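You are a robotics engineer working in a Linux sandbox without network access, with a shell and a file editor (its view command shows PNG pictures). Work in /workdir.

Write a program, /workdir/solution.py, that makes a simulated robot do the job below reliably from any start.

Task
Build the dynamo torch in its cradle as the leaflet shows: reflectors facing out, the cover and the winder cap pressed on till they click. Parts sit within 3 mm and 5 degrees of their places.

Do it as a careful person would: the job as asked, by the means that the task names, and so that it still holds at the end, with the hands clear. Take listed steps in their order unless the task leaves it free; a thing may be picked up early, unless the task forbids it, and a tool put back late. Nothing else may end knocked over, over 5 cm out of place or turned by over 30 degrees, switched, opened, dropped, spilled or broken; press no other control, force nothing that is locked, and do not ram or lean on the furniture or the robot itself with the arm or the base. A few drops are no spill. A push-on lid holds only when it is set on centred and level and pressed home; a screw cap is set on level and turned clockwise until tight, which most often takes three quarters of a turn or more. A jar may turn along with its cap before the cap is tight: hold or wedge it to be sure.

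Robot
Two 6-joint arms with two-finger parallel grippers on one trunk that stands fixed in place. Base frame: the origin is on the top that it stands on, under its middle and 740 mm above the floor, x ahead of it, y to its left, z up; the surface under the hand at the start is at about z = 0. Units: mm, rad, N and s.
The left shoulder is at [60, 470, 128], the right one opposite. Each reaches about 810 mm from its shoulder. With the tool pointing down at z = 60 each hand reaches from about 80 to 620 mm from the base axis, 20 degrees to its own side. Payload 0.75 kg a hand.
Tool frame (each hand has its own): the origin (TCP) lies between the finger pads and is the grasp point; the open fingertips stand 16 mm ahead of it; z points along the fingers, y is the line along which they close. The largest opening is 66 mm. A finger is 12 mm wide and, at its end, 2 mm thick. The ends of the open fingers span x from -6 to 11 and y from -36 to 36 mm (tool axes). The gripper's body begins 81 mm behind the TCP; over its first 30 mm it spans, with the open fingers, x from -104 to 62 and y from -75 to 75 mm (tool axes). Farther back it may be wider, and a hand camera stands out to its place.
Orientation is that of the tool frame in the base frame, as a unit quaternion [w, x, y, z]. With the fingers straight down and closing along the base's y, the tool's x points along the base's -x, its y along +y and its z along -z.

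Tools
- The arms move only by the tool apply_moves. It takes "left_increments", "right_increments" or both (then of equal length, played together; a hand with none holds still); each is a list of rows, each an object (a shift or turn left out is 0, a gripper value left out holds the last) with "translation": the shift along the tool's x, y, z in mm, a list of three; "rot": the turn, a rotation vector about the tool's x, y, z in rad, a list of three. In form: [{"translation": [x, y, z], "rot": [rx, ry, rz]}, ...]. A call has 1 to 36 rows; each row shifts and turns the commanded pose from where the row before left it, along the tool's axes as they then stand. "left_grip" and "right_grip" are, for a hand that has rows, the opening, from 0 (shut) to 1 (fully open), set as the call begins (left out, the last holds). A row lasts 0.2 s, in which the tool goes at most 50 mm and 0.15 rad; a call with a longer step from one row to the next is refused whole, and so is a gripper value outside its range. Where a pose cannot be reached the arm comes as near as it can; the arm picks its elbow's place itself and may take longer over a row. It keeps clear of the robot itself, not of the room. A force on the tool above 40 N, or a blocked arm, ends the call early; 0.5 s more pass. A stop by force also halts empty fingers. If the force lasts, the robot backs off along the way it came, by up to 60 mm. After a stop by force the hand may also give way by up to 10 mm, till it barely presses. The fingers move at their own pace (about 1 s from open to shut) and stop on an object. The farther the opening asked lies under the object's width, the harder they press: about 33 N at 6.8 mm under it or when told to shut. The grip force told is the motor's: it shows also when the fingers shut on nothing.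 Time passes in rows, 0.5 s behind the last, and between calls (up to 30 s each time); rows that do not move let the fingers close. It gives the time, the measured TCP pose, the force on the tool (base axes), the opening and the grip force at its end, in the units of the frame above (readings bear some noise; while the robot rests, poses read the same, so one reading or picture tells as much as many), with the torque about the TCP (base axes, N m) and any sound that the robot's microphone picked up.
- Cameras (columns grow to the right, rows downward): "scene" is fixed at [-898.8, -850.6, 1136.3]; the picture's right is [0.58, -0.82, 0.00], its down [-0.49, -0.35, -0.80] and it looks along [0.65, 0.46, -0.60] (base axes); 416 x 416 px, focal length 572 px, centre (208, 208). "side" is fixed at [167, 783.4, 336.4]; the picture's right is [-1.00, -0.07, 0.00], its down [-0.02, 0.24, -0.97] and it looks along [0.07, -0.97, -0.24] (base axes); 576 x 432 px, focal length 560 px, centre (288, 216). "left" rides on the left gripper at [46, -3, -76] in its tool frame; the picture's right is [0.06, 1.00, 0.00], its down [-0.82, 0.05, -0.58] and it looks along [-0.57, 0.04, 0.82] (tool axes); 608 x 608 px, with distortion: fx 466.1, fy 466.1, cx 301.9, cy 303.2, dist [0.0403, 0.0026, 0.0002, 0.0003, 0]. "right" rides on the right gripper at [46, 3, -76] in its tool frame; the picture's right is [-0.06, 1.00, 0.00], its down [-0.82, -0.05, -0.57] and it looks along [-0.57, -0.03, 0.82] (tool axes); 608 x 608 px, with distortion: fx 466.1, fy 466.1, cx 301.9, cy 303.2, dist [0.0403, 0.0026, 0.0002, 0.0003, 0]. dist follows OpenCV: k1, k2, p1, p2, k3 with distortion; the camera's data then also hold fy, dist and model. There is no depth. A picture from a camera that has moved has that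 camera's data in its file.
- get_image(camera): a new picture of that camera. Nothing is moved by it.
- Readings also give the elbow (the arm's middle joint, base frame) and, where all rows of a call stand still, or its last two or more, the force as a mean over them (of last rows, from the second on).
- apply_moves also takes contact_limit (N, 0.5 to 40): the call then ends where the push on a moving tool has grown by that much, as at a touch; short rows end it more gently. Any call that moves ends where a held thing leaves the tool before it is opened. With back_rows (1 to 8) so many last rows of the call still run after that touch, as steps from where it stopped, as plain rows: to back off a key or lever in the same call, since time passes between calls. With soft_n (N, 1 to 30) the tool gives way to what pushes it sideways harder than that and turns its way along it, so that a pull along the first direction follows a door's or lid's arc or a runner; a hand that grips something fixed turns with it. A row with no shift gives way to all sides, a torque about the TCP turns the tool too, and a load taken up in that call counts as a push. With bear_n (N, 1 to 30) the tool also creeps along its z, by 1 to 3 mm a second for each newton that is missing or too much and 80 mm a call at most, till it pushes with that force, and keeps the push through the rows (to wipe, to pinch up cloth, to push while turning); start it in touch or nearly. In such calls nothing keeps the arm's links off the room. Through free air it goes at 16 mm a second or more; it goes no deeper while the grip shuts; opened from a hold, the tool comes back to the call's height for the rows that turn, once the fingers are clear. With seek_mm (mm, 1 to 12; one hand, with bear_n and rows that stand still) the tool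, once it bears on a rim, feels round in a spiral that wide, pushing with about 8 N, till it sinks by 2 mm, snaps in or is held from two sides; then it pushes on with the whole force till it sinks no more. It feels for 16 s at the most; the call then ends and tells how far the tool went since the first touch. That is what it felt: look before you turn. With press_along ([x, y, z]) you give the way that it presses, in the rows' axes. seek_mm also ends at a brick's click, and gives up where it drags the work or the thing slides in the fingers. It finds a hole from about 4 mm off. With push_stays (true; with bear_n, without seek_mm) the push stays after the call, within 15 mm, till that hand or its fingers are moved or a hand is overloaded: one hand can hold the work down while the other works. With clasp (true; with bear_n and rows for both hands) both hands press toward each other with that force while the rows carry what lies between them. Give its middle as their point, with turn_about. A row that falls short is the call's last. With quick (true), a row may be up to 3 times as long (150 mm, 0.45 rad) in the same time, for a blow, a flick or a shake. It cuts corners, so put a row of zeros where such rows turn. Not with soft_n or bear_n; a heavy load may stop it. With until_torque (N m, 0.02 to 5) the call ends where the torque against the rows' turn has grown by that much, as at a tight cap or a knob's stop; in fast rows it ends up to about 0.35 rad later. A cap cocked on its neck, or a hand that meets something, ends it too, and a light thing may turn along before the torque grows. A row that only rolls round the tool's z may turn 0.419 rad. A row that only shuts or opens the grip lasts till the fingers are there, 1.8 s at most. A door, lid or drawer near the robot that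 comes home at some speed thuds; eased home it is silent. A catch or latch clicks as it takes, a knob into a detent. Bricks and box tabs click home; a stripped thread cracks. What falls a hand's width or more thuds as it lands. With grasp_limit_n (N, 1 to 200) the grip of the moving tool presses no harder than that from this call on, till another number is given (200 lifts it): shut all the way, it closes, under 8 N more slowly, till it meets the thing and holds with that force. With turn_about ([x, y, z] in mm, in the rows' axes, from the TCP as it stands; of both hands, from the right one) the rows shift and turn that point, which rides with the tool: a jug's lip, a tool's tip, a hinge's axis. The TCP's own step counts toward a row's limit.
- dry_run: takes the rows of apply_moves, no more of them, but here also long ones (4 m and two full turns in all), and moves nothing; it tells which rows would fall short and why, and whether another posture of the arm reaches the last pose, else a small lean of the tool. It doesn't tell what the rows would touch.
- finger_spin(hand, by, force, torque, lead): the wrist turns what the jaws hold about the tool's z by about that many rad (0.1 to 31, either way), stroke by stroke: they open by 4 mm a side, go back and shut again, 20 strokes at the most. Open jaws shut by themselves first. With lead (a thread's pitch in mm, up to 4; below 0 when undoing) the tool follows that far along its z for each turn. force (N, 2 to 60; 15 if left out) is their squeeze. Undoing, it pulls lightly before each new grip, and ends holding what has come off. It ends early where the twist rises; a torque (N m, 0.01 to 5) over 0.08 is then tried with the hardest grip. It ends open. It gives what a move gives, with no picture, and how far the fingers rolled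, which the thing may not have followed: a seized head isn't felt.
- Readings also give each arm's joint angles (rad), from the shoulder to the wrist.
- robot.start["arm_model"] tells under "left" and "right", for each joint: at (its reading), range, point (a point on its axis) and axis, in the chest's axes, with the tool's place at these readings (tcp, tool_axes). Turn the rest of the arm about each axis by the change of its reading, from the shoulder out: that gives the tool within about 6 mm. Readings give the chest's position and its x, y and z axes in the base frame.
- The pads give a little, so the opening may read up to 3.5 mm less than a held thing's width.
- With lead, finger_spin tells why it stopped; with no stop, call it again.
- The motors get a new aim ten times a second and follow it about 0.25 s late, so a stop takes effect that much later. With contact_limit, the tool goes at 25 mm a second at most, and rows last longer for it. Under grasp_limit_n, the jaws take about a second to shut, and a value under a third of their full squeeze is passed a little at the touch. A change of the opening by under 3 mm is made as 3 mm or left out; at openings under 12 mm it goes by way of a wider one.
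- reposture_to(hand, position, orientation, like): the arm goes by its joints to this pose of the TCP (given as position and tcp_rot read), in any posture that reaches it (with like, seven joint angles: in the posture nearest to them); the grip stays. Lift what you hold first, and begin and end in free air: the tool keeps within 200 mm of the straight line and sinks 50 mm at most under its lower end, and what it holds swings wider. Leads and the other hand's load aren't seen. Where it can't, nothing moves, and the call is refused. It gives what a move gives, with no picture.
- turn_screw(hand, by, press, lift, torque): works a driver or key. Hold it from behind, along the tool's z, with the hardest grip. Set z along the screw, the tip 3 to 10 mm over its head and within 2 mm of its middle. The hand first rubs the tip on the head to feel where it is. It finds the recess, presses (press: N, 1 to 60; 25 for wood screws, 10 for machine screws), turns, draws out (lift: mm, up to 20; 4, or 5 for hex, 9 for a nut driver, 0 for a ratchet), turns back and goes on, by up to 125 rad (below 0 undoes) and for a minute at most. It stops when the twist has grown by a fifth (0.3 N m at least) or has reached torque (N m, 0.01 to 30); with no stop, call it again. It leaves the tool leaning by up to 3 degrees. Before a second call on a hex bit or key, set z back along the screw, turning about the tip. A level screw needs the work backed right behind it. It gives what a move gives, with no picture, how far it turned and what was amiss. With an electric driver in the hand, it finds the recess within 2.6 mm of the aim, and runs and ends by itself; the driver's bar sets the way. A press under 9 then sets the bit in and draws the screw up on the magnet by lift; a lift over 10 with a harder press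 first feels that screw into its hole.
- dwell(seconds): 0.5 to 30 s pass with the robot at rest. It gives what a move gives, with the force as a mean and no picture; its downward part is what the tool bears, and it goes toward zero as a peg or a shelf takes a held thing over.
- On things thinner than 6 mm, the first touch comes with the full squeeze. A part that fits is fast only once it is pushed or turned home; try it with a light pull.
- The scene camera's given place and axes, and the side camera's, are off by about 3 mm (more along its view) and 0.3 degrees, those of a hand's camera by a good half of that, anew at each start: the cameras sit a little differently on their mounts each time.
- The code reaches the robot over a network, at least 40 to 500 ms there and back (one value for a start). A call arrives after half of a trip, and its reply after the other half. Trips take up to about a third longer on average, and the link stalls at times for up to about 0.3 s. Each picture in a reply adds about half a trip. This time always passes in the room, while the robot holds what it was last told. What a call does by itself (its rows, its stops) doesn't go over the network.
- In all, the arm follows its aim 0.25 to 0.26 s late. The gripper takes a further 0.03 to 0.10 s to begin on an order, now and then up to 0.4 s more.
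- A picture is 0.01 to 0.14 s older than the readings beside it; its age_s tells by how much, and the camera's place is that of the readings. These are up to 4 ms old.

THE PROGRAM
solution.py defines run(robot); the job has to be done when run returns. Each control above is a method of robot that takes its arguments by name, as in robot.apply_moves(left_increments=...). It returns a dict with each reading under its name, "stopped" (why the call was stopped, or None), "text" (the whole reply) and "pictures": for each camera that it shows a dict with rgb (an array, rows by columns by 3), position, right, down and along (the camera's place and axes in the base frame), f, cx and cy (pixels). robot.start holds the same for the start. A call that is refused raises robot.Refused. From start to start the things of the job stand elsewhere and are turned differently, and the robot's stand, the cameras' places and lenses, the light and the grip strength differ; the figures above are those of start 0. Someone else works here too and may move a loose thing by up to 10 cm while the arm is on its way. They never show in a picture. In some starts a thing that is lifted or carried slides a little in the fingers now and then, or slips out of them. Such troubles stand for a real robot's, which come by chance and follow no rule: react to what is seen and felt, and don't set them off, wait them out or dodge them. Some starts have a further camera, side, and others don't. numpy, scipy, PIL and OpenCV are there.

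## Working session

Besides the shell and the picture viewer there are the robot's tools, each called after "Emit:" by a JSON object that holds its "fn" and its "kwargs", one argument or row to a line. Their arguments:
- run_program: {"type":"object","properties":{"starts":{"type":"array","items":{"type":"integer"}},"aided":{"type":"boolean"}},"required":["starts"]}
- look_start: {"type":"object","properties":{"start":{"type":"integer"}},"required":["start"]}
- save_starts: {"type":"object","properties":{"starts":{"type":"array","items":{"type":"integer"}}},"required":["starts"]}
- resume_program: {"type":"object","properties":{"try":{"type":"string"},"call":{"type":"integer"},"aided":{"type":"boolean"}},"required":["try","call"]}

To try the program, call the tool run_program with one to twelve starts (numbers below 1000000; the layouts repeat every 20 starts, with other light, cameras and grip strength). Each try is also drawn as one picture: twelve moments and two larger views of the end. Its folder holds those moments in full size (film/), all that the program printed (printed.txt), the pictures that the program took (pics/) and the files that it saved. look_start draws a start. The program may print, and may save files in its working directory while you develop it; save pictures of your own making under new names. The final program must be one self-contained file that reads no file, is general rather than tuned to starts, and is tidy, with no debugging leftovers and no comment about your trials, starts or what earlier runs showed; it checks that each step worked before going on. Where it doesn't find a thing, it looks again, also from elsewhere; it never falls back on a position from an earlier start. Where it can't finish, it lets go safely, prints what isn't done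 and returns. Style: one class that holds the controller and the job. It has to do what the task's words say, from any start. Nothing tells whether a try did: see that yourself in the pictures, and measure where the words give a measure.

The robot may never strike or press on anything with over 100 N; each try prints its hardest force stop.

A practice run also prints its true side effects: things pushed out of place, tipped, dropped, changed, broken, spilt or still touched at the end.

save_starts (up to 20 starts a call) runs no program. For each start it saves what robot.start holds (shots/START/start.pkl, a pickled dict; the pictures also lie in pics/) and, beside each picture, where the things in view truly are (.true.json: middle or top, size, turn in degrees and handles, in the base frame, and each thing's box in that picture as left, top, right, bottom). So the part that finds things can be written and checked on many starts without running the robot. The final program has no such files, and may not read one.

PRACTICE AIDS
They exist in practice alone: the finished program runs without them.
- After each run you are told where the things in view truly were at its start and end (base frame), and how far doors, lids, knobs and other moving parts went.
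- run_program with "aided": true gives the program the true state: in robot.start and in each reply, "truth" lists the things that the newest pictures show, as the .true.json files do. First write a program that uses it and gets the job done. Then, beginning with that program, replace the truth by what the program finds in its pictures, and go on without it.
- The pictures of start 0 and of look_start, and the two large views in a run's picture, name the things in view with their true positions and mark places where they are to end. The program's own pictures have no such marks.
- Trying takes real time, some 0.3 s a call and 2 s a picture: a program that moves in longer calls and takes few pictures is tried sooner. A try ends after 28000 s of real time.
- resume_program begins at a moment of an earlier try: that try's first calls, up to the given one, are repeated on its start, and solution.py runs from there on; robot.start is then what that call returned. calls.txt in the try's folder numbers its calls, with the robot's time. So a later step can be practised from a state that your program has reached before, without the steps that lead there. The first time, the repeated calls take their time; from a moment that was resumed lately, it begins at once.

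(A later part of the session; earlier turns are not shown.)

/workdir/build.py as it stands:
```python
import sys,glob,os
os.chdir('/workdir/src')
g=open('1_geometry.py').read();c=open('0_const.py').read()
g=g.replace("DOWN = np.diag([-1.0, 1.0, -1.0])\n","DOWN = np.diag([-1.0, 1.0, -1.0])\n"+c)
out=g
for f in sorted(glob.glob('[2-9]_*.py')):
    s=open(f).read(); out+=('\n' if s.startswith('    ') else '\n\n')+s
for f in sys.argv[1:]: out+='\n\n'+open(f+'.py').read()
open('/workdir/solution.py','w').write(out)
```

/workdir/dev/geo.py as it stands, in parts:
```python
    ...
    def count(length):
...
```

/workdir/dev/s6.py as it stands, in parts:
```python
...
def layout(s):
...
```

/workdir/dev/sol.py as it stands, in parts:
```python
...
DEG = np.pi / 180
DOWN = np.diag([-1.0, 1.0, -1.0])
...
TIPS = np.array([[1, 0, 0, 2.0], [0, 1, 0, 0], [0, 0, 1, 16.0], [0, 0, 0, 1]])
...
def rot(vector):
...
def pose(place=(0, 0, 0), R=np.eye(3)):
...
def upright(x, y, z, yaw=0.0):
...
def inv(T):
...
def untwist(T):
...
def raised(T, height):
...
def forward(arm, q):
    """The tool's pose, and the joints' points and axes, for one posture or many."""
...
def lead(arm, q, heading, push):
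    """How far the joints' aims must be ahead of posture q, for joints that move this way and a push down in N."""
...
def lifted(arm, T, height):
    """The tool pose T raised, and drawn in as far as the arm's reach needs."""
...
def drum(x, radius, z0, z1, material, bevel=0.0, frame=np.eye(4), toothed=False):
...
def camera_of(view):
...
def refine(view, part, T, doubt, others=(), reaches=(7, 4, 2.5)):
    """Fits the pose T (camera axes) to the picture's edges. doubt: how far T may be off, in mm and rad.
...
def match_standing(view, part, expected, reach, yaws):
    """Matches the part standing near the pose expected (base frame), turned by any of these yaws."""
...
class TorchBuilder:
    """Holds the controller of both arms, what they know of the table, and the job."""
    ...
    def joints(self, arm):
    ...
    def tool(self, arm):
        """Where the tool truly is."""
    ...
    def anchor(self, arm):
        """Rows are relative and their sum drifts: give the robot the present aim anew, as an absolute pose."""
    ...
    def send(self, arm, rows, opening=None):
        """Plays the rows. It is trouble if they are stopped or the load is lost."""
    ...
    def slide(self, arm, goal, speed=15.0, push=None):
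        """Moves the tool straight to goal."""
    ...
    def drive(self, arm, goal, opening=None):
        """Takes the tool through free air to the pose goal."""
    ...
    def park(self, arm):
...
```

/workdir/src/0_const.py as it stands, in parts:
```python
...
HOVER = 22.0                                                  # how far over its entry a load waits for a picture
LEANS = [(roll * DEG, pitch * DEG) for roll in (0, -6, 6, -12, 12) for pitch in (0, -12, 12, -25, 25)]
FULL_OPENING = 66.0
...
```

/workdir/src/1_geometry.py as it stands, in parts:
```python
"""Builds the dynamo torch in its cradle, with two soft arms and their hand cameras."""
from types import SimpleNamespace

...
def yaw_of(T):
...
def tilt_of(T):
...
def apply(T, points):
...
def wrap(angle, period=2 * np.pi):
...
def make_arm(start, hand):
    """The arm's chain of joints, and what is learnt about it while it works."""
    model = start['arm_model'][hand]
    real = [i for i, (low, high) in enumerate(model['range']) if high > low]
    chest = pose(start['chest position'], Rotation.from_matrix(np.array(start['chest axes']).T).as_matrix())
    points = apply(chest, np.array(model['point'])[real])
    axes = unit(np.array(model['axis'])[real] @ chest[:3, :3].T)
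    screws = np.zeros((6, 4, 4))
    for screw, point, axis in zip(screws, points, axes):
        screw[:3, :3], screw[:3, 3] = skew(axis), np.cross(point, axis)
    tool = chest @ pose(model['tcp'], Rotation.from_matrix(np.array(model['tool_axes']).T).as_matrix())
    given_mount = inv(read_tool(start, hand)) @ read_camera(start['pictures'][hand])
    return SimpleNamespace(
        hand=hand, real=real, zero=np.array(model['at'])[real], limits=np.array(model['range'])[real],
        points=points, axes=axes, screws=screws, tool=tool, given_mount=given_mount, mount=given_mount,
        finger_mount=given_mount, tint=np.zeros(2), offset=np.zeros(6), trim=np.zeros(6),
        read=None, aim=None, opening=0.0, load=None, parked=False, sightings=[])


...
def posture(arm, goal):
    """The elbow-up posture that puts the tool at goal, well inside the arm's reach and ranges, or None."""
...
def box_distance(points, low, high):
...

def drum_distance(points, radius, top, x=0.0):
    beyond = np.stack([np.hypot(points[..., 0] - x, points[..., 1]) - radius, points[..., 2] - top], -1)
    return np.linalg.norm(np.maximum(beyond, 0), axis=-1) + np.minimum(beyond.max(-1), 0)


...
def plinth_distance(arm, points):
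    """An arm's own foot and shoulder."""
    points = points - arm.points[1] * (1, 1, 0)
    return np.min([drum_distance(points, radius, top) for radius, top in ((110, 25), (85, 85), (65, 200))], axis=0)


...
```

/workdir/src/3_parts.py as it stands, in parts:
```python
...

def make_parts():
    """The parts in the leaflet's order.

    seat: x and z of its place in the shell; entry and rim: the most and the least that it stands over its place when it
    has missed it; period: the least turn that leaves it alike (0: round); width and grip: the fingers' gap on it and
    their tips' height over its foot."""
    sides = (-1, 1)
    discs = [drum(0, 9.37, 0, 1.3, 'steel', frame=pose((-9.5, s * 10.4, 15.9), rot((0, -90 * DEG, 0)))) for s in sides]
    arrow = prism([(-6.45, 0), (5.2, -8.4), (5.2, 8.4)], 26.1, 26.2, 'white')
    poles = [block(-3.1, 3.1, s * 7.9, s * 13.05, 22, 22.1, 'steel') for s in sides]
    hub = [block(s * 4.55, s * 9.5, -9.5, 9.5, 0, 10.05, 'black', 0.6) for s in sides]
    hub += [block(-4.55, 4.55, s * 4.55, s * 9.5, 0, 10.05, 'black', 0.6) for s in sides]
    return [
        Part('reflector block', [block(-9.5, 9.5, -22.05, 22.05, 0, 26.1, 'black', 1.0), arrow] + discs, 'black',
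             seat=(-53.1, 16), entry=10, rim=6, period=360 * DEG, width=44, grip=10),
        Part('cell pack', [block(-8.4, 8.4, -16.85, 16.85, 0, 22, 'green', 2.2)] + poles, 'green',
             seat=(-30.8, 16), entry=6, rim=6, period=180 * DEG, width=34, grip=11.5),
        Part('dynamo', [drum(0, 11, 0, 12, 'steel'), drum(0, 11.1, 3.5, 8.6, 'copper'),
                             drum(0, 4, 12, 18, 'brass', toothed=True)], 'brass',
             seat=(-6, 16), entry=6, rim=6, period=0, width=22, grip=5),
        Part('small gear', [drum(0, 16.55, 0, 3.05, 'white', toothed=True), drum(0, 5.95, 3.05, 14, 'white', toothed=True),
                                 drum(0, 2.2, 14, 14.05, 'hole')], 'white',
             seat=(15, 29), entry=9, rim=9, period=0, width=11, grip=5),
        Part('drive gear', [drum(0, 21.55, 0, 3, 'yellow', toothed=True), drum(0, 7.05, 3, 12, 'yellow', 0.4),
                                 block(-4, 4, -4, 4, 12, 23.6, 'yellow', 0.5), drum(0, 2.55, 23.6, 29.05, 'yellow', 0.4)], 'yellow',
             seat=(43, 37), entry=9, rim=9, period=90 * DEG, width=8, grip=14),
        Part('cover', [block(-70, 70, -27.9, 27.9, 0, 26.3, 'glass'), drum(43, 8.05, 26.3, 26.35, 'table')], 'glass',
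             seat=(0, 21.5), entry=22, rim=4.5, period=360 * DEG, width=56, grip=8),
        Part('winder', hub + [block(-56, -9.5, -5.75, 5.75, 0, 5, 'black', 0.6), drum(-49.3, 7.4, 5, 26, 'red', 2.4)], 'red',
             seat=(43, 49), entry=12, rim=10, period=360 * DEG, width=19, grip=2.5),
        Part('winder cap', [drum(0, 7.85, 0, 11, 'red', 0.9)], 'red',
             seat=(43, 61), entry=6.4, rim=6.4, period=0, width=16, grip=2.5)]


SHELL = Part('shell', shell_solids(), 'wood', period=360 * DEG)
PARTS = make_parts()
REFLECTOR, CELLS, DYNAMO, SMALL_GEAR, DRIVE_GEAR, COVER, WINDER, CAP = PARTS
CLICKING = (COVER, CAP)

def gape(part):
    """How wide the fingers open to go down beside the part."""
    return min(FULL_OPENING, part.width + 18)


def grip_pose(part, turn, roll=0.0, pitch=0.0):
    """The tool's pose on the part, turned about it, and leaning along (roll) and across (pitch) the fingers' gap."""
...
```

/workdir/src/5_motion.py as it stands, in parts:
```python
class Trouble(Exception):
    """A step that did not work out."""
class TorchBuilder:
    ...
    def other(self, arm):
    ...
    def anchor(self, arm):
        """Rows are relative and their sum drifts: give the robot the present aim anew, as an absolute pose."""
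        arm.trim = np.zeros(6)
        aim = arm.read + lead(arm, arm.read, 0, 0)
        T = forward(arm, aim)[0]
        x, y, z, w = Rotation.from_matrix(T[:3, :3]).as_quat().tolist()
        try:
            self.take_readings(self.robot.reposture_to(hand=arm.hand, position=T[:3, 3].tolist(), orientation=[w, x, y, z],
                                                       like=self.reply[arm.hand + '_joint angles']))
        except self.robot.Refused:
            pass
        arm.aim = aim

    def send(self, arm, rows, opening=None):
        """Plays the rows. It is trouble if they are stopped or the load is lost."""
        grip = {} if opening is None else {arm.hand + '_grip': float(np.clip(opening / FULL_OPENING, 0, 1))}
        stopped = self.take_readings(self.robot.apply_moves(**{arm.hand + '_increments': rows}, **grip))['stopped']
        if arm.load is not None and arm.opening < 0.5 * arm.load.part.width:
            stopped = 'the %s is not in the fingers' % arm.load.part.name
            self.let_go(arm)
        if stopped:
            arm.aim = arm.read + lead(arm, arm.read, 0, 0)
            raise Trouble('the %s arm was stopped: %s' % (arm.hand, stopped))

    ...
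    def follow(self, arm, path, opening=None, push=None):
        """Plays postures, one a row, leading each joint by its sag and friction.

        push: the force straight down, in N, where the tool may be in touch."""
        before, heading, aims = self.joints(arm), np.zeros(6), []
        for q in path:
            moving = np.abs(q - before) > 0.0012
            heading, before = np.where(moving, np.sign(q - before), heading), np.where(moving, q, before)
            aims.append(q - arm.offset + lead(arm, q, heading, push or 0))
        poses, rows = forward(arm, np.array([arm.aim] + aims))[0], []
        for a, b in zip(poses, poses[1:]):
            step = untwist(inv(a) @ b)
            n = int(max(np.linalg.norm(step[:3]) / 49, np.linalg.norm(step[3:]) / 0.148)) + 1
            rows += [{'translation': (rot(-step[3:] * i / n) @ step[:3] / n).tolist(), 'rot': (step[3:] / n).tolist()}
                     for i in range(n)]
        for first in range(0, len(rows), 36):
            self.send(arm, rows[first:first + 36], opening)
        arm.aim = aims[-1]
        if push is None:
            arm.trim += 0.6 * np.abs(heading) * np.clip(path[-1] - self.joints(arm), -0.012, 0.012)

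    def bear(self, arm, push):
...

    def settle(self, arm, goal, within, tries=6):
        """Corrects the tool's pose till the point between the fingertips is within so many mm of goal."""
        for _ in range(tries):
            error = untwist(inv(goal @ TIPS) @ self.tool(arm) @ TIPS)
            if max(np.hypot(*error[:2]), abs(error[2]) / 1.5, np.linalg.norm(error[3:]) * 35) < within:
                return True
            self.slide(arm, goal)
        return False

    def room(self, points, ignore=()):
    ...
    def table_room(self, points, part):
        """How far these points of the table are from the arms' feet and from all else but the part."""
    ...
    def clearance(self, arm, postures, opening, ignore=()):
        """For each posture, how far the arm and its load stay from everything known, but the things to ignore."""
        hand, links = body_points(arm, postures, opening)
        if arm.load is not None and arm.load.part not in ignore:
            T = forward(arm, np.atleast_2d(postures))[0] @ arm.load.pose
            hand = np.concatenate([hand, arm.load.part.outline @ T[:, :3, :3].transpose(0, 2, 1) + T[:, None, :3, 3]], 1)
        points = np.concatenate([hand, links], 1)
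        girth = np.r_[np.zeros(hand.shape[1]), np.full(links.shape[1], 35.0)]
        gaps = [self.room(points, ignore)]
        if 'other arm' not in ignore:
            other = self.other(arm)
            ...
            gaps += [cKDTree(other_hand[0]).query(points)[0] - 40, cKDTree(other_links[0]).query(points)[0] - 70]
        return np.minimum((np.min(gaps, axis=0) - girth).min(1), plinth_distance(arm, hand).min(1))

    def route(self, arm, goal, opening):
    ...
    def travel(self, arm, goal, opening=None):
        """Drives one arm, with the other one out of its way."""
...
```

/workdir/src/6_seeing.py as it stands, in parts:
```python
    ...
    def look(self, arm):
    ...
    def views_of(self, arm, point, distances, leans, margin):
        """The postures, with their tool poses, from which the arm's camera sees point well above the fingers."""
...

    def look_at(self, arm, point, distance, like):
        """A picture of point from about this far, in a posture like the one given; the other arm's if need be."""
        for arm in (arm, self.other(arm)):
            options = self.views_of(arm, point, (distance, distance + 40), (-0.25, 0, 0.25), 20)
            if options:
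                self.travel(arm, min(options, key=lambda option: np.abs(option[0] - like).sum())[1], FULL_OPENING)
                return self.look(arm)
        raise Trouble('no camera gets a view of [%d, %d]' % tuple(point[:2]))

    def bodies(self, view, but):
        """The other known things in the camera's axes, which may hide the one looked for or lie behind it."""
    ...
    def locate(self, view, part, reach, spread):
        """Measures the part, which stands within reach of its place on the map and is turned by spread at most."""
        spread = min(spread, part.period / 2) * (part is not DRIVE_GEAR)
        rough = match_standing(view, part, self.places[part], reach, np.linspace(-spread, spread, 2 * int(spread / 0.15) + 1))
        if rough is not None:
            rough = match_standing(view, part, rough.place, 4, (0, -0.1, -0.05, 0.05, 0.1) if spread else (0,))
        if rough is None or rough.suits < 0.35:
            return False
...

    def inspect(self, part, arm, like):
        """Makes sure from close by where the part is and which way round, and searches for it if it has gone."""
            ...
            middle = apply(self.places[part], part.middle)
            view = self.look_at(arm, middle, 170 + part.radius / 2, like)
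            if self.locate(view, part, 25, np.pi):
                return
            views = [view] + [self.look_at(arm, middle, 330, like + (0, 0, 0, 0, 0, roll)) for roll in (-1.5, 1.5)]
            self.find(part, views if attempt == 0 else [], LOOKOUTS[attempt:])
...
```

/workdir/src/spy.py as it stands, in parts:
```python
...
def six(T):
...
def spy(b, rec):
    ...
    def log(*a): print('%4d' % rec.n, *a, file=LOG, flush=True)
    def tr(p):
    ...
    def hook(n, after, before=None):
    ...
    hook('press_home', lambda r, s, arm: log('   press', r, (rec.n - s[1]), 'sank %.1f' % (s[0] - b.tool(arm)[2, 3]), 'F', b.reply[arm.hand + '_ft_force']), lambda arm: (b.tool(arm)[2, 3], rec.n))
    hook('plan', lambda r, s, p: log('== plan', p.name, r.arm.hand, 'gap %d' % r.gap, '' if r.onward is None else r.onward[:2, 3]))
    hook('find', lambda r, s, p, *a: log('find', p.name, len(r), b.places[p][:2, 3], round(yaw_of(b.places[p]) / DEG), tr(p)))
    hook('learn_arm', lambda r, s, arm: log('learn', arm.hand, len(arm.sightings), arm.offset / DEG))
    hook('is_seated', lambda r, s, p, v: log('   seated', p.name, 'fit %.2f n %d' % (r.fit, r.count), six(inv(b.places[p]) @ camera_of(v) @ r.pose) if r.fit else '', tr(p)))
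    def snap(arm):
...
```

```bash
cd /workdir && cat > src/x7.py <<'E'
np.set_printoptions(precision=2, suppress=True, linewidth=190)
def run(robot):
    b = TorchBuilder(robot); arm = b.arms[0]; rng = np.random.default_rng(1)
    c = arm.points[1] * (1, 1, 0); V = SimpleNamespace(gb=0.6, gp=0.0, play=np.zeros(6))
    b.park(b.arms[1])
    def follow(arm, path, opening=None, push=None):
        before, heading, aims = b.joints(arm), np.zeros(6), []
        for q in path:
            moving = np.abs(q - before) > 0.0012
            heading, before = np.where(moving, np.sign(q - before), heading), np.where(moving, q, before)
            aims.append(q - arm.offset + lead(arm, q, heading, push or 0) + heading * V.play)
        poses, rows = forward(arm, np.array([arm.aim] + aims))[0], []
        for a, z in zip(poses, poses[1:]):
            step = untwist(inv(a) @ z)
            n = int(max(np.linalg.norm(step[:3]) / 49, np.linalg.norm(step[3:]) / 0.148)) + 1
            rows += [{'translation': (rot(-step[3:] * i / n) @ step[:3] / n).tolist(), 'rot': (step[3:] / n).tolist()} for i in range(n)]
        for first in range(0, len(rows), 36): b.send(arm, rows[first:first + 36], opening)
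        arm.aim = aims[-1]
        e = np.abs(heading) * np.clip(path[-1] - b.joints(arm), -0.012, 0.012)
        arm.trim += V.gb * e
        if len(path) <= 2: V.play += V.gp * heading * e
    b.follow = follow
    for r, az in ((575, -80), (450, -70), (300, -50)):
        T0 = upright(*c, az * DEG) @ pose((r, 0, 100 if r < 500 else 60), DOWN)
        b.drive(arm, lifted(arm, T0, 60)); b.slide(arm, T0)
        for V.gb, V.gp, keep in ((.6, 0, 0), (0, 0, 0), (.3, 0, 0), (.35, .35, 0), (.25, .25, 1)):
            E = []; V.play = np.zeros(6)
            for k in range(8):
                V.play = V.play * keep
                b.anchor(arm); b.slide(arm, raised(T0, 15))
                goal = pose(np.r_[rng.uniform(-2, 2, 2), 0]) @ T0; b.slide(arm, goal); e = []
                for i in range(5):
                    b.slide(arm, goal)
                    u = untwist(inv(goal @ TIPS) @ b.tool(arm) @ TIPS); e.append((np.hypot(*u[:2]), abs(u[2])))
                E.append(e)
            E = np.sqrt((np.array(E) ** 2).mean(0)); print(r, V.gb, V.gp, keep, 'xy', E[:, 0], 'z', E[:, 1], V.play * 1e3 if keep else '')
E
python3 build.py x7
```

```text
(no output)
```

Emit:
{"fn": "run_program", "kwargs": {
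  "starts": [116,114]
}}

```text
start 116: the program ran to its end; ended at 1067 s after 971 calls; force stops 0; side effects: none; picture: runs/018_start116/film.png
truly, at the start (base frame, mm): reflector block middle [422.0, 30.0, 13.0], turned -67.0 degrees; cell pack middle [119.0, 349.0, 11.0], turned -2.0 degrees; dynamo middle [151.0, 141.0, 9.0], turned 110.0 degrees; small gear middle [460.0, 414.0, 7.0], turned 159.0 degrees; drive gear middle [260.0, 293.0, 15.0], turned 110.0 degrees; torch winder middle [266.0, -106.0, 13.0], turned -11.0 degrees; torch cover middle [377.0, -144.0, 13.0], turned -75.0 degrees; winder cap middle [398.0, -20.0, 6.0], turned -36.0 degrees; torch shell middle [331.0, 116.0, 29.0], turned -80.0 degrees; leaflet middle [609.0, 152.0, 133.0], turned -82.0 degrees
truly, at the end (base frame, mm): reflector block middle [422.0, 30.0, 13.0], turned -67.0 degrees; cell pack middle [119.0, 349.0, 11.0], turned -2.0 degrees; dynamo middle [151.0, 141.0, 9.0], turned 110.0 degrees; small gear middle [460.0, 414.0, 7.0], turned 159.0 degrees; drive gear middle [260.0, 293.0, 15.0], turned 110.0 degrees; torch winder middle [266.0, -106.0, 13.0], turned -11.0 degrees; torch cover middle [377.0, -144.0, 13.0], turned -75.0 degrees; winder cap middle [398.0, -20.0, 6.0], turned -36.0 degrees; torch shell middle [331.0, 116.0, 29.0], turned -80.0 degrees; leaflet middle [609.0, 152.0, 133.0], turned -82.0 degrees
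575 0.6 0 0 xy [1.36 1.09 1.07 1.47 1.54] z [3.2  2.01 1.73 2.74 2.06] 
575 0 0 0 xy [0.82 0.83 0.78 0.88 0.71] z [2.62 1.9  2.14 2.27 2.66] 
575 0.3 0 0 xy [1.09 1.26 0.89 0.88 1.1 ] z [3.33 2.78 1.84 1.32 1.93] 
575 0.35 0.35 0 xy [1.25 1.49 1.72 1.31 1.53] z [3.14 2.67 2.84 1.62 1.63] 
575 0.25 0.25 1 xy [1.37 0.94 0.84 1.24 0.95] z [2.17 1.04 1.64 2.88 1.51] [0.8  2.29 0.11 0.28 0.04 1.33]
450 0.6 0 0 xy [0.76 1.07 0.75 0.84 0.83] z [0.77 0.79 0.76 0.78 0.73] 
450 0 0 0 xy [0.99 0.94 1.1  1.14 0.82] z [1.16 0.98 1.07 0.73 0.62] 
450 0.3 0 0 xy [0.77 0.97 0.82 0.51 0.79] z [1.05 0.74 1.02 0.79 0.86] 
450 0.35 0.35 0 xy [0.78 0.89 0.85 0.79 0.89] z [1.29 0.78 0.49 0.81 1.15] 
450 0.25 0.25 1 xy [0.95 1.16 1.17 0.98 1.07] z [1.18 0.91 1.12 1.24 0.72] [ 0.55  1.01 -0.26 -1.52  0.12 -1.48]
300 0.6 0 0 xy [1.21 0.85 0.68 0.68 0.69] z [0.65 0.68 0.54 0.3  0.25] 
300 0 0 0 xy [0.7  0.61 0.49 0.62 0.52] z [0.59 0.49 0.46 0.51 0.48] 
300 0.3 0 0 xy [0.88 0.97 1.06 0.84 0.68] z [0.67 0.69 0.42 0.63 0.52] 
300 0.35 0.35 0 xy [0.84 0.83 0.59 0.51 0.63] z [0.66 0.64 0.57 0.46 0.68] 
300 0.25 0.25 1 xy [0.84 0.98 0.74 1.07 0.73] z [0.52 0.46 0.65 0.45 0.51] [ 0.46 -1.33 -0.15 -1.57  0.58  0.47]

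start 114: the program ran to its end; ended at 868 s after 971 calls; force stops 0; side effects: none; picture: runs/018_start114/film.png
truly, at the start (base frame, mm): reflector block middle [205.0, 141.0, 13.0], turned 132.0 degrees; cell pack middle [316.0, 345.0, 11.0], turned -40.0 degrees; dynamo middle [442.0, 245.0, 9.0], turned 83.0 degrees; small gear middle [405.0, 331.0, 7.0], turned 114.0 degrees; drive gear middle [446.0, 29.0, 15.0], turned -48.0 degrees; torch winder middle [112.0, -7.0, 13.0], turned -115.0 degrees; torch cover middle [369.0, -226.0, 13.0], turned -121.0 degrees; winder cap middle [207.0, 260.0, 6.0], turned 64.0 degrees; torch shell middle [348.0, 128.0, 29.0], turned -83.0 degrees; leaflet middle [587.0, 259.0, 133.0], turned -81.0 degrees
truly, at the end (base frame, mm): reflector block middle [205.0, 141.0, 13.0], turned 132.0 degrees; cell pack middle [316.0, 345.0, 11.0], turned -40.0 degrees; dynamo middle [442.0, 245.0, 9.0], turned 83.0 degrees; small gear middle [405.0, 331.0, 7.0], turned 114.0 degrees; drive gear middle [446.0, 29.0, 15.0], turned -48.0 degrees; torch winder middle [112.0, -7.0, 13.0], turned -115.0 degrees; torch cover middle [369.0, -226.0, 13.0], turned -121.0 degrees; winder cap middle [207.0, 260.0, 6.0], turned 64.0 degrees; torch shell middle [348.0, 128.0, 29.0], turned -83.0 degrees; leaflet middle [587.0, 259.0, 133.0], turned -81.0 degrees
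575 0.6 0 0 xy [1.38 1.18 1.03 0.99 1.13] z [2.1  2.46 2.84 2.76 2.57] 
575 0 0 0 xy [1.01 1.01 1.13 1.1  0.96] z [1.97 1.83 2.21 2.11 1.33] 
575 0.3 0 0 xy [0.9  1.34 0.94 0.77 0.88] z [1.66 2.62 1.64 1.46 1.96] 
575 0.35 0.35 0 xy [1.04 1.18 1.07 1.15 1.2 ] z [2.43 1.01 1.96 2.55 1.99] 
575 0.25 0.25 1 xy [1.25 1.15 1.06 0.66 1.28] z [2.91 1.44 2.02 1.75 3.34] [ 1.52  3.19 -0.86 -0.95 -3.28 -0.05]
450 0.6 0 0 xy [0.74 0.84 0.83 0.63 0.84] z [0.6  1.11 0.56 0.75 0.61] 
450 0 0 0 xy [0.8  0.84 0.73 0.7  0.73] z [0.7  0.78 0.67 0.42 0.37] 
450 0.3 0 0 xy [0.58 0.66 0.78 0.67 0.77] z [0.63 0.82 0.72 0.52 0.46] 
450 0.35 0.35 0 xy [0.64 0.95 0.71 0.9  0.67] z [0.98 0.84 0.5  0.46 0.7 ] 
450 0.25 0.25 1 xy [1.01 0.92 0.66 0.56 0.85] z [0.81 0.81 0.54 0.62 0.92] [ 0.8   2.44 -0.95 -0.45 -0.36 -1.43]
300 0.6 0 0 xy [0.89 0.91 0.85 0.75 0.91] z [0.54 0.49 0.45 0.43 0.44] 
300 0 0 0 xy [0.86 0.8  0.77 0.9  0.74] z [0.44 0.54 0.34 0.38 0.55] 
300 0.3 0 0 xy [0.61 0.84 0.69 0.8  0.9 ] z [0.43 0.39 0.45 0.45 0.39] 
300 0.35 0.35 0 xy [0.85 0.7  0.81 0.71 0.7 ] z [0.39 0.35 0.64 0.47 0.51] 
300 0.25 0.25 1 xy [0.79 0.69 0.91 1.08 0.59] z [0.67 0.42 0.25 0.94 0.26] [ 1.07 -2.13 -0.09 -0.96 -0.47  1.08]
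```

```bash
cd /workdir && mkdir -p old && cp -r src old/src_a && python3 - <<'E'
import re
def sub(f,a,b,n=1):
    s=open(f).read(); assert s.count(a)>=1,(f,a); assert n==0 or s.count(a)==n,(f,a,s.count(a)); open(f,'w').write(s.replace(a,b))
g='src/1_geometry.py'
sub(g,'''    """An arm's own foot and shoulder."""
    points = points - arm.points[1] * (1, 1, 0)
    return np.min([drum_distance(points, radius, top) for radius, top in ((110, 25), (85, 85), (65, 200))], axis=0)
''','''    """An arm's own foot and shoulder, and the box behind them."""
    points = points - arm.points[1] * (1, 1, 0)
    drums = [drum_distance(points, radius, top) for radius, top in ((110, 16), (70, 82), (62, 200))]
    return np.min(drums + [box_distance(points, (-195, -60, 0), (0, 60, 62))], axis=0)


def is_barred(arm, q, opening):
    """For each posture, whether the robot would stop the hand short of it, for coming too near the arm's foot."""
    finger = [(-6, 0, 12), (13, 0, 12), (-28, 21, -46), (28, 21, -46), (-16, 34, -92), (16, 34, -92)]
    points = [(x, side * (opening / 2 + thick), z) for x, thick, z in finger for side in (-1, 1)]
    points += [(x, y, -90) for x in (-60, 50) for y in (-20, 20)]
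    T = forward(arm, np.atleast_2d(q) - arm.offset)[0]
    points = points @ T[:, :3, :3].transpose(0, 2, 1) + T[:, None, :3, 3] - arm.points[1] * (1, 1, 0)
    return drum_distance(points, 119, 116).min(1) < 0
''')
sub(g,"def drum_distance(points, radius, top, x=0.0):\n    beyond = np.stack([np.hypot(points[..., 0] - x, points[..., 1]) - radius","def drum_distance(points, radius, top):\n    beyond = np.stack([np.hypot(points[..., 0], points[..., 1]) - radius")
sub(g,"parked=False, sightings=[])","parked=False, sightings=[], failed_grips=[])")
p='src/3_parts.py'
sub(p,'''def make_parts():''','''def make_hold(width, height, step=180 * DEG, turn=0.0, x=0.0):
    """A way to hold a part: the fingers' gap, their tips' height over its foot, the turns that serve and the spot along it."""
    return SimpleNamespace(width=width, height=height, turns=turn + step * np.arange(round(360 * DEG / step)), x=x,
                           gape=min(FULL_OPENING, width + 18))


def make_parts():''')
sub(p,'''(0: round); width and grip: the fingers' gap on it and
    their tips' height over its foot."""''','''(0: round); holds: the one to seat it with, and spare
    ones to move it out of a tight spot."""''')
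sub(p,"width=44, grip=10)","holds=[make_hold(44, 10), make_hold(20, 10, turn=90 * DEG)])")
sub(p,"width=34, grip=11.5)","holds=[make_hold(34, 11.5), make_hold(17, 11.5, turn=90 * DEG)])")
sub(p,"width=22, grip=5)","holds=[make_hold(22, 5, 30 * DEG)])")
sub(p,"entry=9, rim=9, period=0, width=11, grip=5)","entry=10, rim=10, period=0, holds=[make_hold(11, 5, 30 * DEG)])")
sub(p,"width=8, grip=14)","holds=[make_hold(8, 14, 90 * DEG)])")
sub(p,"width=56, grip=8)","holds=[make_hold(56, 8)])")
sub(p,"width=19, grip=2.5)","holds=[make_hold(19, 2.5), make_hold(15, 12, 30 * DEG, x=-49.3)])")
sub(p,"width=16, grip=2.5)","holds=[make_hold(16, 2.5, 30 * DEG)])")
sub(p,"drum(0, 2.2, 14, 14.05","drum(0, 2.23, 14, 14.05")
s=open(p).read();s=s[:s.index('def gape(part)')]+'''def grip_pose(hold, turn, roll=0.0, pitch=0.0):
    """The tool's pose on the part, turned about it, and leaning along (roll) and across (pitch) the fingers' gap."""
    height = hold.height + 4 * abs(np.sin(pitch)) + hold.gape / 2 * abs(np.sin(roll))
    return upright(hold.x, 0, height, turn) @ pose(R=DOWN @ rot((roll, 0, 0)) @ rot((0, pitch, 0))) @ inv(TIPS)


def next_offset(misses):
    """The offset from a seat's estimated place to aim at next, given where the misses were aimed and where they landed."""
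    grid = np.stack(np.meshgrid(*[np.arange(-4, 4.1, 0.25)] * 2), -1)
    far = ((grid / (1.1, 0.7)) ** 2).sum(-1)
    belief = np.exp(-far / 2) + 0.05 * np.exp(-far / 8)
    drift = sum(landed - aimed for aimed, landed in misses) / (len(misses) + 1)
    for _, landed in misses:
        belief *= 1 - 0.85 * np.exp(-(((grid + drift - landed) ** 2).sum(-1) / 0.9 ** 2) ** 2)
    return grid.reshape(-1, 2)[cv2.GaussianBlur(belief, (0, 0), 2.5).argmax()]
''';open(p,'w').write(s)
c='src/0_const.py'
sub(c,"for pitch in (0, -12, 12, -25, 25)]","for pitch in (0, -12, 12, -25, 25, -35, 35)]")
m='src/5_motion.py'
sub(m,'''        except self.robot.Refused:
            pass
        arm.aim = aim
''','''        except self.robot.Refused:
            aim = aim if arm.aim is None else arm.aim
        arm.aim = aim
''')
sub(m,"arm.opening < 0.5 * arm.load.part.width","arm.opening < 0.5 * arm.load.hold.width")
sub(m,"arm.trim += 0.6 *","arm.trim += 0.3 *")
sub(m,'''    def settle(self, arm, goal, within, tries=6):
        """Corrects the tool's pose till the point between the fingertips is within so many mm of goal."""
        for _ in range(tries):
            error = untwist(inv(goal @ TIPS) @ self.tool(arm) @ TIPS)
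            if max(np.hypot(*error[:2]), abs(error[2]) / 1.5, np.linalg.norm(error[3:]) * 35) < within:
                return True
            self.slide(arm, goal)
        return False
''','''    def is_at(self, arm, goal, within):
        """Whether the point between the fingertips is within so many mm of where the tool pose goal puts it."""
        error = untwist(inv(goal @ TIPS) @ self.tool(arm) @ TIPS)
        return max(np.hypot(*error[:2]), abs(error[2]) / 1.5, np.linalg.norm(error[3:]) * 35) < within

    def settle(self, arm, goal, within, tries):
        """Corrects the tool's pose till it is within so many mm of goal, or the tries are used up."""
        for _ in range(tries):
            if not self.is_at(arm, goal, within):
                self.slide(arm, goal)
''')
sub(m,'''        return np.minimum((np.min(gaps, axis=0) - girth).min(1), plinth_distance(arm, hand).min(1))
''','''        gaps = np.minimum((np.min(gaps, axis=0) - girth).min(1), plinth_distance(arm, hand).min(1))
        return np.where(is_barred(arm, postures, opening), np.minimum(gaps, 0), gaps)
''')
v='src/6_seeing.py'
sub(v,'''    def look_at(self, arm, point, distance, like):
        """A picture of point from about this far, in a posture like the one given; the other arm's if need be."""
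        for arm in (arm, self.other(arm)):
            options = self.views_of(arm, point, (distance, distance + 40), (-0.25, 0, 0.25), 20)
            if options:
                self.travel(arm, min(options, key=lambda option: np.abs(option[0] - like).sum())[1], FULL_OPENING)
''','''    def look_at(self, point, distance, roll):
        """A picture of point from about this far, by the nearer arm if it can, with its wrist rolled about so far."""
        for arm in sorted(self.arms, key=lambda arm: np.linalg.norm(arm.points[1] - point)):
            options = self.views_of(arm, point, (distance, distance + 40), (-0.25, 0, 0.25), 20)
            if options:
                _, T = min(options, key=lambda option: abs(option[0][5] - roll) + 3 * tilt_of(option[1]) + option[1][2, 3] / 80)
                self.travel(arm, T, FULL_OPENING)
''')
sub(v,'''    def inspect(self, part, arm, like):''','''    def inspect(self, part):''')
sub(v,"view = self.look_at(arm, middle, 170 + part.radius / 2, like)","view = self.look_at(middle, 170 + part.radius / 2, attempt)")
sub(v,"[self.look_at(arm, middle, 330, like + (0, 0, 0, 0, 0, roll)) for roll in (-1.5, 1.5)]","[self.look_at(middle, 330, roll) for roll in (-1.5, 1.5)]")
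sub(v,'''        spread = min(spread, part.period / 2) * (part is not DRIVE_GEAR)
        rough = match_standing(view, part, self.places[part], reach,''','''        spread = min(spread, part.period / 2) * (part is not DRIVE_GEAR)
        expected = raised(self.places[part], -self.places[part][2, 3])
        rough = match_standing(view, part, expected, reach,''')
E
cat > src/7_handling.py <<'E'
    # ------------------------------------------------------------ planning

    def seat(self, part, turn=0.0):
        return self.places[SHELL] @ upright(part.seat[0], 0, part.seat[1], turn)

    def ease(self, arm, goal, rise, opening, ignore):
        """The arm's least clearance on the way down to the tool pose goal from rise mm over it; -inf if it cannot go."""
        postures = [posture(arm, raised(goal, height)) for height in (0, rise)]
        if any(q is None for q in postures):
            return -np.inf
        return self.clearance(arm, np.array(postures), opening, ['other arm'] + ignore).min()

    def grips(self, arm, part, place, holds, leans):
        """The ways in which the arm can take the part from this place, the best first. What has failed counts for less."""
        reach = np.linalg.norm(place[:3, 3] - arm.points[1])
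        grips = []
        for hold in holds:
            for turn, (roll, pitch) in product(hold.turns, leans):
                tool = grip_pose(hold, turn, roll, pitch)
                gap = min(self.ease(arm, place @ tool, part.high[2] - hold.height + 12, hold.gape, [part]), 18)
                gap -= 7 * sum(np.linalg.norm(untwist(inv(T) @ place @ tool) / np.repeat((25, 0.3), 3)) < 1 for T in arm.failed_grips)
                held = inv(grip_pose(hold, wrap(turn + 0.01, part.period) - 0.01 if part.period else 0, 0, pitch))
                merit = gap - reach / 100 - 35 * abs(roll) - 10 * abs(pitch) - 3 * (hold is not part.holds[0])
                grips.append(SimpleNamespace(arm=arm, hold=hold, tool=tool, held=held, gap=gap, merit=merit, onward=None))
        return sorted((grip for grip in grips if grip.gap > 1), key=lambda grip: -grip.merit)

    def seating(self, arm, part, held):
        """The merit and the turn of the best way for the arm to seat the part that it holds in the pose held, or None."""
        ways = []
        for turn in (0, np.pi) if part.period <= 180 * DEG else (0,):
            goal = self.seat(part, turn) @ inv(held)
            gap = self.ease(arm, goal, part.entry + HOVER, part.holds[0].width + 12, [SHELL, part] + self.fitted)
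            if gap > 5:
                ways.append((min(gap, 25) - np.linalg.norm(goal[:3, 3] - arm.points[1]) / 60, turn))
        return max(ways, default=None)

    def direct_grip(self, part, place, arms):
        """The best upright grip with which the part can go from this place straight to its seat, or None."""
        best, best_merit = None, -np.inf
        for arm in arms:
            for grip in self.grips(arm, part, place, part.holds[:1], LEANS[:1])[:2]:
                seating = self.seating(arm, part, grip.held)
                if seating and grip.merit + seating[0] > best_merit:
                    best, best_merit = grip, grip.merit + seating[0]
        return best

    def free_places(self, arm, load, near, takers):
        """Yields places on the table, the nearest first, where the arm can set the load down and a taker reaches it."""
        part = load.part
        xs, ys = np.meshgrid(np.arange(40, 480, 20.0), np.arange(-420, 421, 20.0))
        points = np.c_[xs.ravel(), ys.ravel(), np.zeros(xs.size)]
        room = self.table_room(points + (0, 0, 10), part) - part.high[1]
        reach = [np.linalg.norm((points - one.points[1])[:, :2], axis=1) for one in takers + [arm]]
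        usable = (room > 22) & (np.min(reach, axis=0) > 200) & (np.min(reach[:-1], axis=0) < 565) & (reach[-1] < 580)
        points, cost = points[usable], (np.linalg.norm(points - near, axis=1) - 6 * np.minimum(room, 60))[usable]
        for point, yaw in product(points[np.argsort(cost)[:150]], np.arange(12) * 30 * DEG):
            place = upright(*point, yaw)
            if (self.table_room(apply(place, part.outline), part).min() > 20
                    and self.ease(arm, place @ inv(load.pose), 25, load.hold.gape, [part]) > 12):
                yield place

    def plan(self, part):
        """The grip to take the part with; its onward place is set if the part must first be moved on the table."""
        place = self.places[part]
        direct = self.direct_grip(part, place, self.arms)
        if direct is not None and direct.gap > 6:
            return direct
        takers = [arm for arm in self.arms
                  if any(self.seating(arm, part, inv(grip_pose(part.holds[0], turn))) for turn in (0, np.pi))]
        grips = [grip for arm in self.arms for grip in self.grips(arm, part, place, part.holds, LEANS)[:4]]
        for grip in sorted(grips, key=lambda grip: -grip.merit) if takers else []:
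            if direct is not None and direct.merit >= grip.merit - 2:
                break
            load = SimpleNamespace(part=part, hold=grip.hold, pose=grip.held)
            for grip.onward in self.free_places(grip.arm, load, place[:3, 3], takers):
                then = self.direct_grip(part, grip.onward, takers)
                if then is not None and then.gap > 12:
                    return grip
        if direct is None:
            raise Trouble('no arm can bring the %s to its place' % part.name)
        return direct

    # ------------------------------------------------------------ handling

    def load_in(self, arm, place):
        """Where the load is, in the axes of this place."""
        return (inv(place) @ self.tool(arm) @ arm.load.pose)[:3, 3]

    def measure_load(self, arm, view, doubt=(0.4, 0.3, 1.5, 0.005, 0.03, 0.01)):
        """Measures how the load sits in the fingers, where it may have slid."""
        part, others = arm.load.part, self.bodies(view, arm.load.part)
        fits = [refine(view, part, inv(arm.mount) @ raised(arm.load.pose, slid), doubt, others) for slid in (0, 2.5, -2.5, 5)]
        fit = max(fits, key=lambda fit: fit.fit + 0.12 * (fit is fits[0]))
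        if fit.fit > 0.35:
            arm.load.pose = arm.mount @ fit.pose
        return fit

    def take_hold(self, arm, load, goal):
        """Lowers the open fingers round a part till the tool is at goal, and shuts them on it."""
        opening, part = arm.opening, load.part
        self.slide(arm, raised(goal, 1), 8)
        self.settle(arm, goal, 1.2, 4)
        self.settle(arm, goal, 2, 4)
        if not self.is_at(arm, goal, 2.5):
            arm.failed_grips.append(goal)
            raise Trouble('the fingers do not get down beside the %s' % part.name)
        x, _, z = apply(inv(self.tool(arm)) @ self.places[part], (load.hold.x, 0, 0))
        self.grip(arm, 0)
        if not -3.6 < arm.opening - load.hold.width < (-0.5 if part is DRIVE_GEAR else 1.5):
            self.grip(arm, opening)
            arm.failed_grips.append(goal)
            raise Trouble('the fingers have no good hold of the %s' % part.name)
        load.pose = pose((x, 0, z), load.pose[:3, :3]) @ pose((-load.hold.x, 0, 0))
        arm.load = load
        del self.places[part]
        self.slide(arm, lifted(arm, self.tool(arm), 20), 8)
        self.measure_load(arm, self.look(arm), (1.2, 0.3, 0.7, 0.005, 0.03, 0.015))

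    def pick(self, part, grip):
        """Takes the part off the table, measuring it again on the way down."""
        arm, hold, goal = grip.arm, grip.hold, self.places[part] @ grip.tool
        top = part.high[2] - hold.height
        roomy = self.ease(arm, raised(goal, top + 6), 0, FULL_OPENING, [part]) > 2
        self.travel(arm, lifted(arm, goal, top + 30), FULL_OPENING if roomy else hold.gape)
        for height in (top + 12, top + 6):
            if not self.locate(self.look(arm), part, 10, 0.1):
                raise Trouble('the %s is not where it was' % part.name)
            shift, goal = np.linalg.norm((self.places[part] @ grip.tool - goal)[:3, 3]), self.places[part] @ grip.tool
            if shift > 4 and self.ease(arm, goal, 0, hold.gape, [part]) < min(grip.gap, 3):
                raise Trouble('the %s has moved' % part.name)
            self.settle(arm, raised(goal, height), 1.5, 3)
        self.grip(arm, hold.gape)
        self.take_hold(arm, SimpleNamespace(part=part, hold=hold, pose=grip.held), goal)

    def lower(self, arm, place, offset):
        """Lowers the load step by step, offset from this place, till it rests on something."""
        for _ in range(20):
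            height = self.load_in(arm, place)[2]
            goal = place @ pose((*offset, height - 2.5)) @ inv(arm.load.pose)
            for push in (1, 6):
                self.slide(arm, goal, 3, push)
                if self.load_in(arm, place)[2] < height - 1:
                    break
            else:
                return

    def let_go(self, arm):
        """Puts the load back on the map."""
        T = self.tool(arm) @ arm.load.pose
        self.places[arm.load.part], arm.load = upright(*T[:2, 3], 0, yaw_of(T)), None

    def release(self, arm):
        """Opens the fingers round the resting load and draws them up off it."""
        self.bear(arm, 0)
        part, hold = arm.load.part, arm.load.hold
        self.let_go(arm)
        self.grip(arm, hold.width + 12)
        self.slide(arm, lifted(arm, self.tool(arm), part.high[2] - hold.height + 15), 10)

    def put_down(self, arm, place):
        self.travel(arm, raised(place, 25) @ inv(arm.load.pose))
        self.measure_load(arm, self.look(arm))
        self.settle(arm, raised(place, 4) @ inv(arm.load.pose), 2, 3)
        self.lower(arm, place, (0, 0))
        self.release(arm)

    def press_home(self, arm):
        """Presses the load down ever harder till it clicks, and a little more."""
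        for push in range(10, 35, 3):
            self.bear(arm, push)
            if self.clicked:
                self.bear(arm, push + 3)
                return True
        return False

    def sight_seat(self, arm, turn):
        """Measures the load and what it goes onto in one picture, and returns the load's seat as that picture has it."""
        part, view = arm.load.part, self.look(arm)
        self.measure_load(arm, view)
        camera, seat = camera_of(view), self.seat(part, turn)
        host, doubt, least = (DRIVE_GEAR, (1.5, 1.5, 0.4, 0.004, 0.004, 0.05), 25) if part is CAP else (
            SHELL, (1, 1, 0.5, 0.004, 0.004, 0.01), 60)
        fit = refine(view, host, inv(camera) @ self.places[host], doubt, self.bodies(view, host), (9, 6, 4, 2.5))
        if fit.fit > 0.5 and fit.count > least:
            seat = camera @ fit.pose @ inv(self.places[host]) @ seat
        return upright(*seat[:2, 3], part.seat[1], yaw_of(seat))

    def insert(self, arm):
        """Sets the load in its place in the shell, trying the likeliest spots in turn till it sinks in. Returns its turn."""
        part = arm.load.part
        seating = self.seating(arm, part, arm.load.pose)
        if seating is None:
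            raise Trouble('the %s arm cannot seat the %s as it holds it' % (arm.hand, part.name))
        turn, misses, self.clicked = seating[1], [], False
        self.travel(arm, raised(self.seat(part, turn), part.entry + HOVER) @ inv(arm.load.pose))
        seat, height = self.sight_seat(arm, turn), part.entry
        for _ in range(20):
            offset = next_offset(misses)
            self.settle(arm, seat @ pose((*offset, height + 3)) @ inv(arm.load.pose), 0.8, 4)
            self.lower(arm, seat, offset)
            self.measure_load(arm, self.look(arm))
            *landed, height = self.load_in(arm, seat)
            if part in CLICKING:
                if self.clicked or height < part.rim / 2 + 1 and self.press_home(arm):
                    return turn
            elif height < part.rim / 2:
                self.bear(arm, 8)
                return turn
            misses.append((offset, np.array(landed)))
            self.slide(arm, raised(self.tool(arm), 3.5), 3, 0)
        raise Trouble('the %s does not go into its place' % part.name)

    # ------------------------------------------------------------ the job

    def is_seated(self, arm, part):
        """Whether a picture from over the part shows it in its seat."""
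        self.slide(arm, lifted(arm, self.tool(arm), 20))
        self.grip(arm, FULL_OPENING)
        view = self.look(arm)
        seat = inv(camera_of(view)) @ self.places[part]
        fit = refine(view, part, seat, (2, 2, 2, 0.03, 0.03, 0.05), self.bodies(view, part), (12, 7, 4, 2.5))
        return fit.fit > 0.47 and np.all(np.abs(untwist(inv(seat) @ fit.pose)) < np.repeat((3.3, 5 * DEG), 3))

    def fit(self, part):
        """One go at a part. It either ends in its seat, or on a spot of the table from which it can be taken there."""
        self.inspect(part)
        grip = self.plan(part)
        arm = grip.arm
        self.pick(part, grip)
        if grip.onward is not None:
            self.put_down(arm, grip.onward)
            return
        for _ in range(3):
            load, turn = arm.load, self.insert(arm)
            self.release(arm)
            self.places[part] = self.seat(part, turn)
            if self.is_seated(arm, part):
                self.fitted.append(part)
                return
            self.grip(arm, load.hold.width + 12)
            self.take_hold(arm, load, self.places[part] @ inv(load.pose))

    def empty_hands(self):
        """Sets down on the table what a hand still holds."""
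        for arm in self.arms:
            if arm.load is not None:
                self.grip(arm, 0)
                place = next(self.free_places(arm, arm.load, self.tool(arm)[:3, 3], [arm]), None)
                if place is None:
                    raise Trouble('there is no room to set the %s down' % arm.load.part.name)
                self.put_down(arm, place)

    def clear_away(self):
        self.empty_hands()
        for arm in self.arms:
            self.park(arm)

    def attempt(self, *steps):
        """Takes these steps in turn, and tells whether all of them worked."""
        try:
            for step in steps:
                step()
        except (Trouble, self.robot.Refused) as trouble:
            print('Setback: %s.' % trouble)
            return False
        return True

    def build(self):
        """Does the job as far as it can be done, leaves the hands empty and clear, and tells how it went."""
        if any(self.attempt(self.survey) for _ in range(2)):
            for part in PARTS:
                for _ in range(10):
                    if part not in self.fitted:
                        self.attempt(self.empty_hands, lambda: self.fit(part))
                if part not in self.fitted:
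                    break
        any(self.attempt(self.clear_away) for _ in range(3))
        missing = [part.name for part in PARTS if part not in self.fitted]
        print('Not fitted: %s.' % ', '.join(missing) if missing else 'The torch is built.')


def run(robot):
    TorchBuilder(robot).build()
E
sed -i 's/^from types import SimpleNamespace/from itertools import product\nfrom types import SimpleNamespace/' src/1_geometry.py
python3 - <<'E'
s=open('/workdir/src/spy.py').read()
a=s.index("    hook('is_seated'");b=s.index("\n",a)
s=s[:a]+"""    def seated(r, s, arm, p):
        f = last['refine']; log('   seated', p.name, 'fit %.2f n %d' % (f.fit, f.count), six(inv(b.places[p]) @ b.tool(arm) @ arm.mount @ f.pose) if f.fit else '', tr(p), r)
    hook('is_seated', seated)"""+s[b:]
s=s.replace("'gap %d' % r.gap,","'gap %d hold %d lean %d' % (r.gap, p.holds.index(r.hold) if len(p.holds) > 1 and r.hold is not p.holds[0] and 0 else r.hold is not p.holds[0], tilt_of(r.tool) / DEG),")
open('/workdir/src/spy.py','w').write(s)
E
cat > dev/s5.py <<'E'
from s6 import *
for s in range(20):
    b=layout(s);out=[];t=time.time()
    for p in PARTS:
        if p not in b.places: out.append('   ??   ');continue
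        try:
            g=b.plan(p);o='%s%d'%(g.arm.hand[0],g.gap)
            if g.onward is not None:
                l=untwist(pose(R=DOWN)@upright(0,0,0,-yaw_of(g.tool@pose(R=DOWN)))@g.tool)[3:5]/DEG
                b.places[p]=g.onward;g2=b.plan(p);o+='%s(%d,%d)>%d,%d %s%d'%('*'*(g.hold is not p.holds[0]),*l.round(),*g.onward[:2,3],g2.arm.hand[0],g2.gap)
        except Trouble as e: o='NONE'
        out.append(o)
        b.places[p]=b.seat(p);b.fitted.append(p)
    print('%2d'%s,' | '.join(out),'%.0fs'%(time.time()-t))
E
python3 build.py rec spy; cd dev; python3 s5.py
```

```text
 0 r9 | l18 | l18 | r18 | r18 | r18 | r18 | r18 0s
 1 l18 | l18 | l18 | l18 | r18 | r18 | r18 | r18 0s
 2 l18 | l18 | l18 | l6 | r18 | r15 | r18*(0,0)>40,-260 r18 | r18 2s
 3 l11 | l18 | l18 | l18 | r18 | l18 | r18 | l18 0s
 4 r10 | r9(0,-12)>460,-100 r18 | r18 | l18(0,0)>180,80 r18 | l18(0,0)>220,60 r18 | r13 | r18 | r18(0,-12)>460,-80 r18 5s
 5 l18 | l18 | l18 | l18 | l18 | r18(0,0)>240,-60 l18 | r18(0,0)>260,-40 l18 | r18(0,0)>260,-40 l18 4s
 6 r18(0,0)>160,0 l18 | l18 | l18 | l18 | r18 | r18 | r18 | r18 1s
 7 l18 | l17 | l18 | r9 | r18 | r18 | r18 | r18 0s
 8 l18 | l18 | l18 | l18 | l18 | r18(0,0)>160,-80 l18 | l18 | l18 1s
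 9 l18 | l18 | l18 | l18 | r18 | r18 | l18(0,0)>220,60 r18 | r18 4s
10 l18(0,-12)>460,240 l18 | l18 | r18(0,12)>240,-20 l18 | l18 | r18(0,0)>160,-80 l18 | r18(0,0)>240,-60 l18 | r18(0,0)>240,-60 l18 | l18 5s
11 l18 | l18 | r18 | r18 | r18 | r18 | r18 | r18 0s
12 l6 | l18 | l18 | l18 | l18 | r18(0,0)>140,-80 l18 | r18 | r18 1s
13 l15*(0,25)>220,340 l18 | l18 | l18 | r18 | r18 | r18 | r18 | l18 1s
14 l18 | l18 | l18 | l18 | l18(0,-12)>280,-40 l18 | r18(0,0)>240,-60 l18 | r18*(0,0)>120,-20 l15 | l18 6s
15 r12 | l18(0,0)>300,40 r18 | r18 | r18 | r14 | r17 | r18 | r18 1s
16 l9 | l10*(0,25)>140,280 l18 | l18 | l18 | l18 | r18(0,0)>200,0 l18 | r18(0,0)>240,-60 l18 | r18(0,0)>260,-40 l18 6s
17 l18 | l18 | l18(0,-12)>180,300 l18 | l18 | l18 | r18(0,0)>240,-60 l18 | l18 | l18(0,-25)>100,80 l18 6s
18 l18 | l18 | r18 | l18 | r18(0,25)>140,0 r18 | r18 | r18 | l18 1s
19 l18 | l10*(0,0)>180,120 l18 | l18 | l18 | r18(0,0)>220,-60 l18 | r18(0,0)>200,-60 l18 | l13 | l18 2s
```

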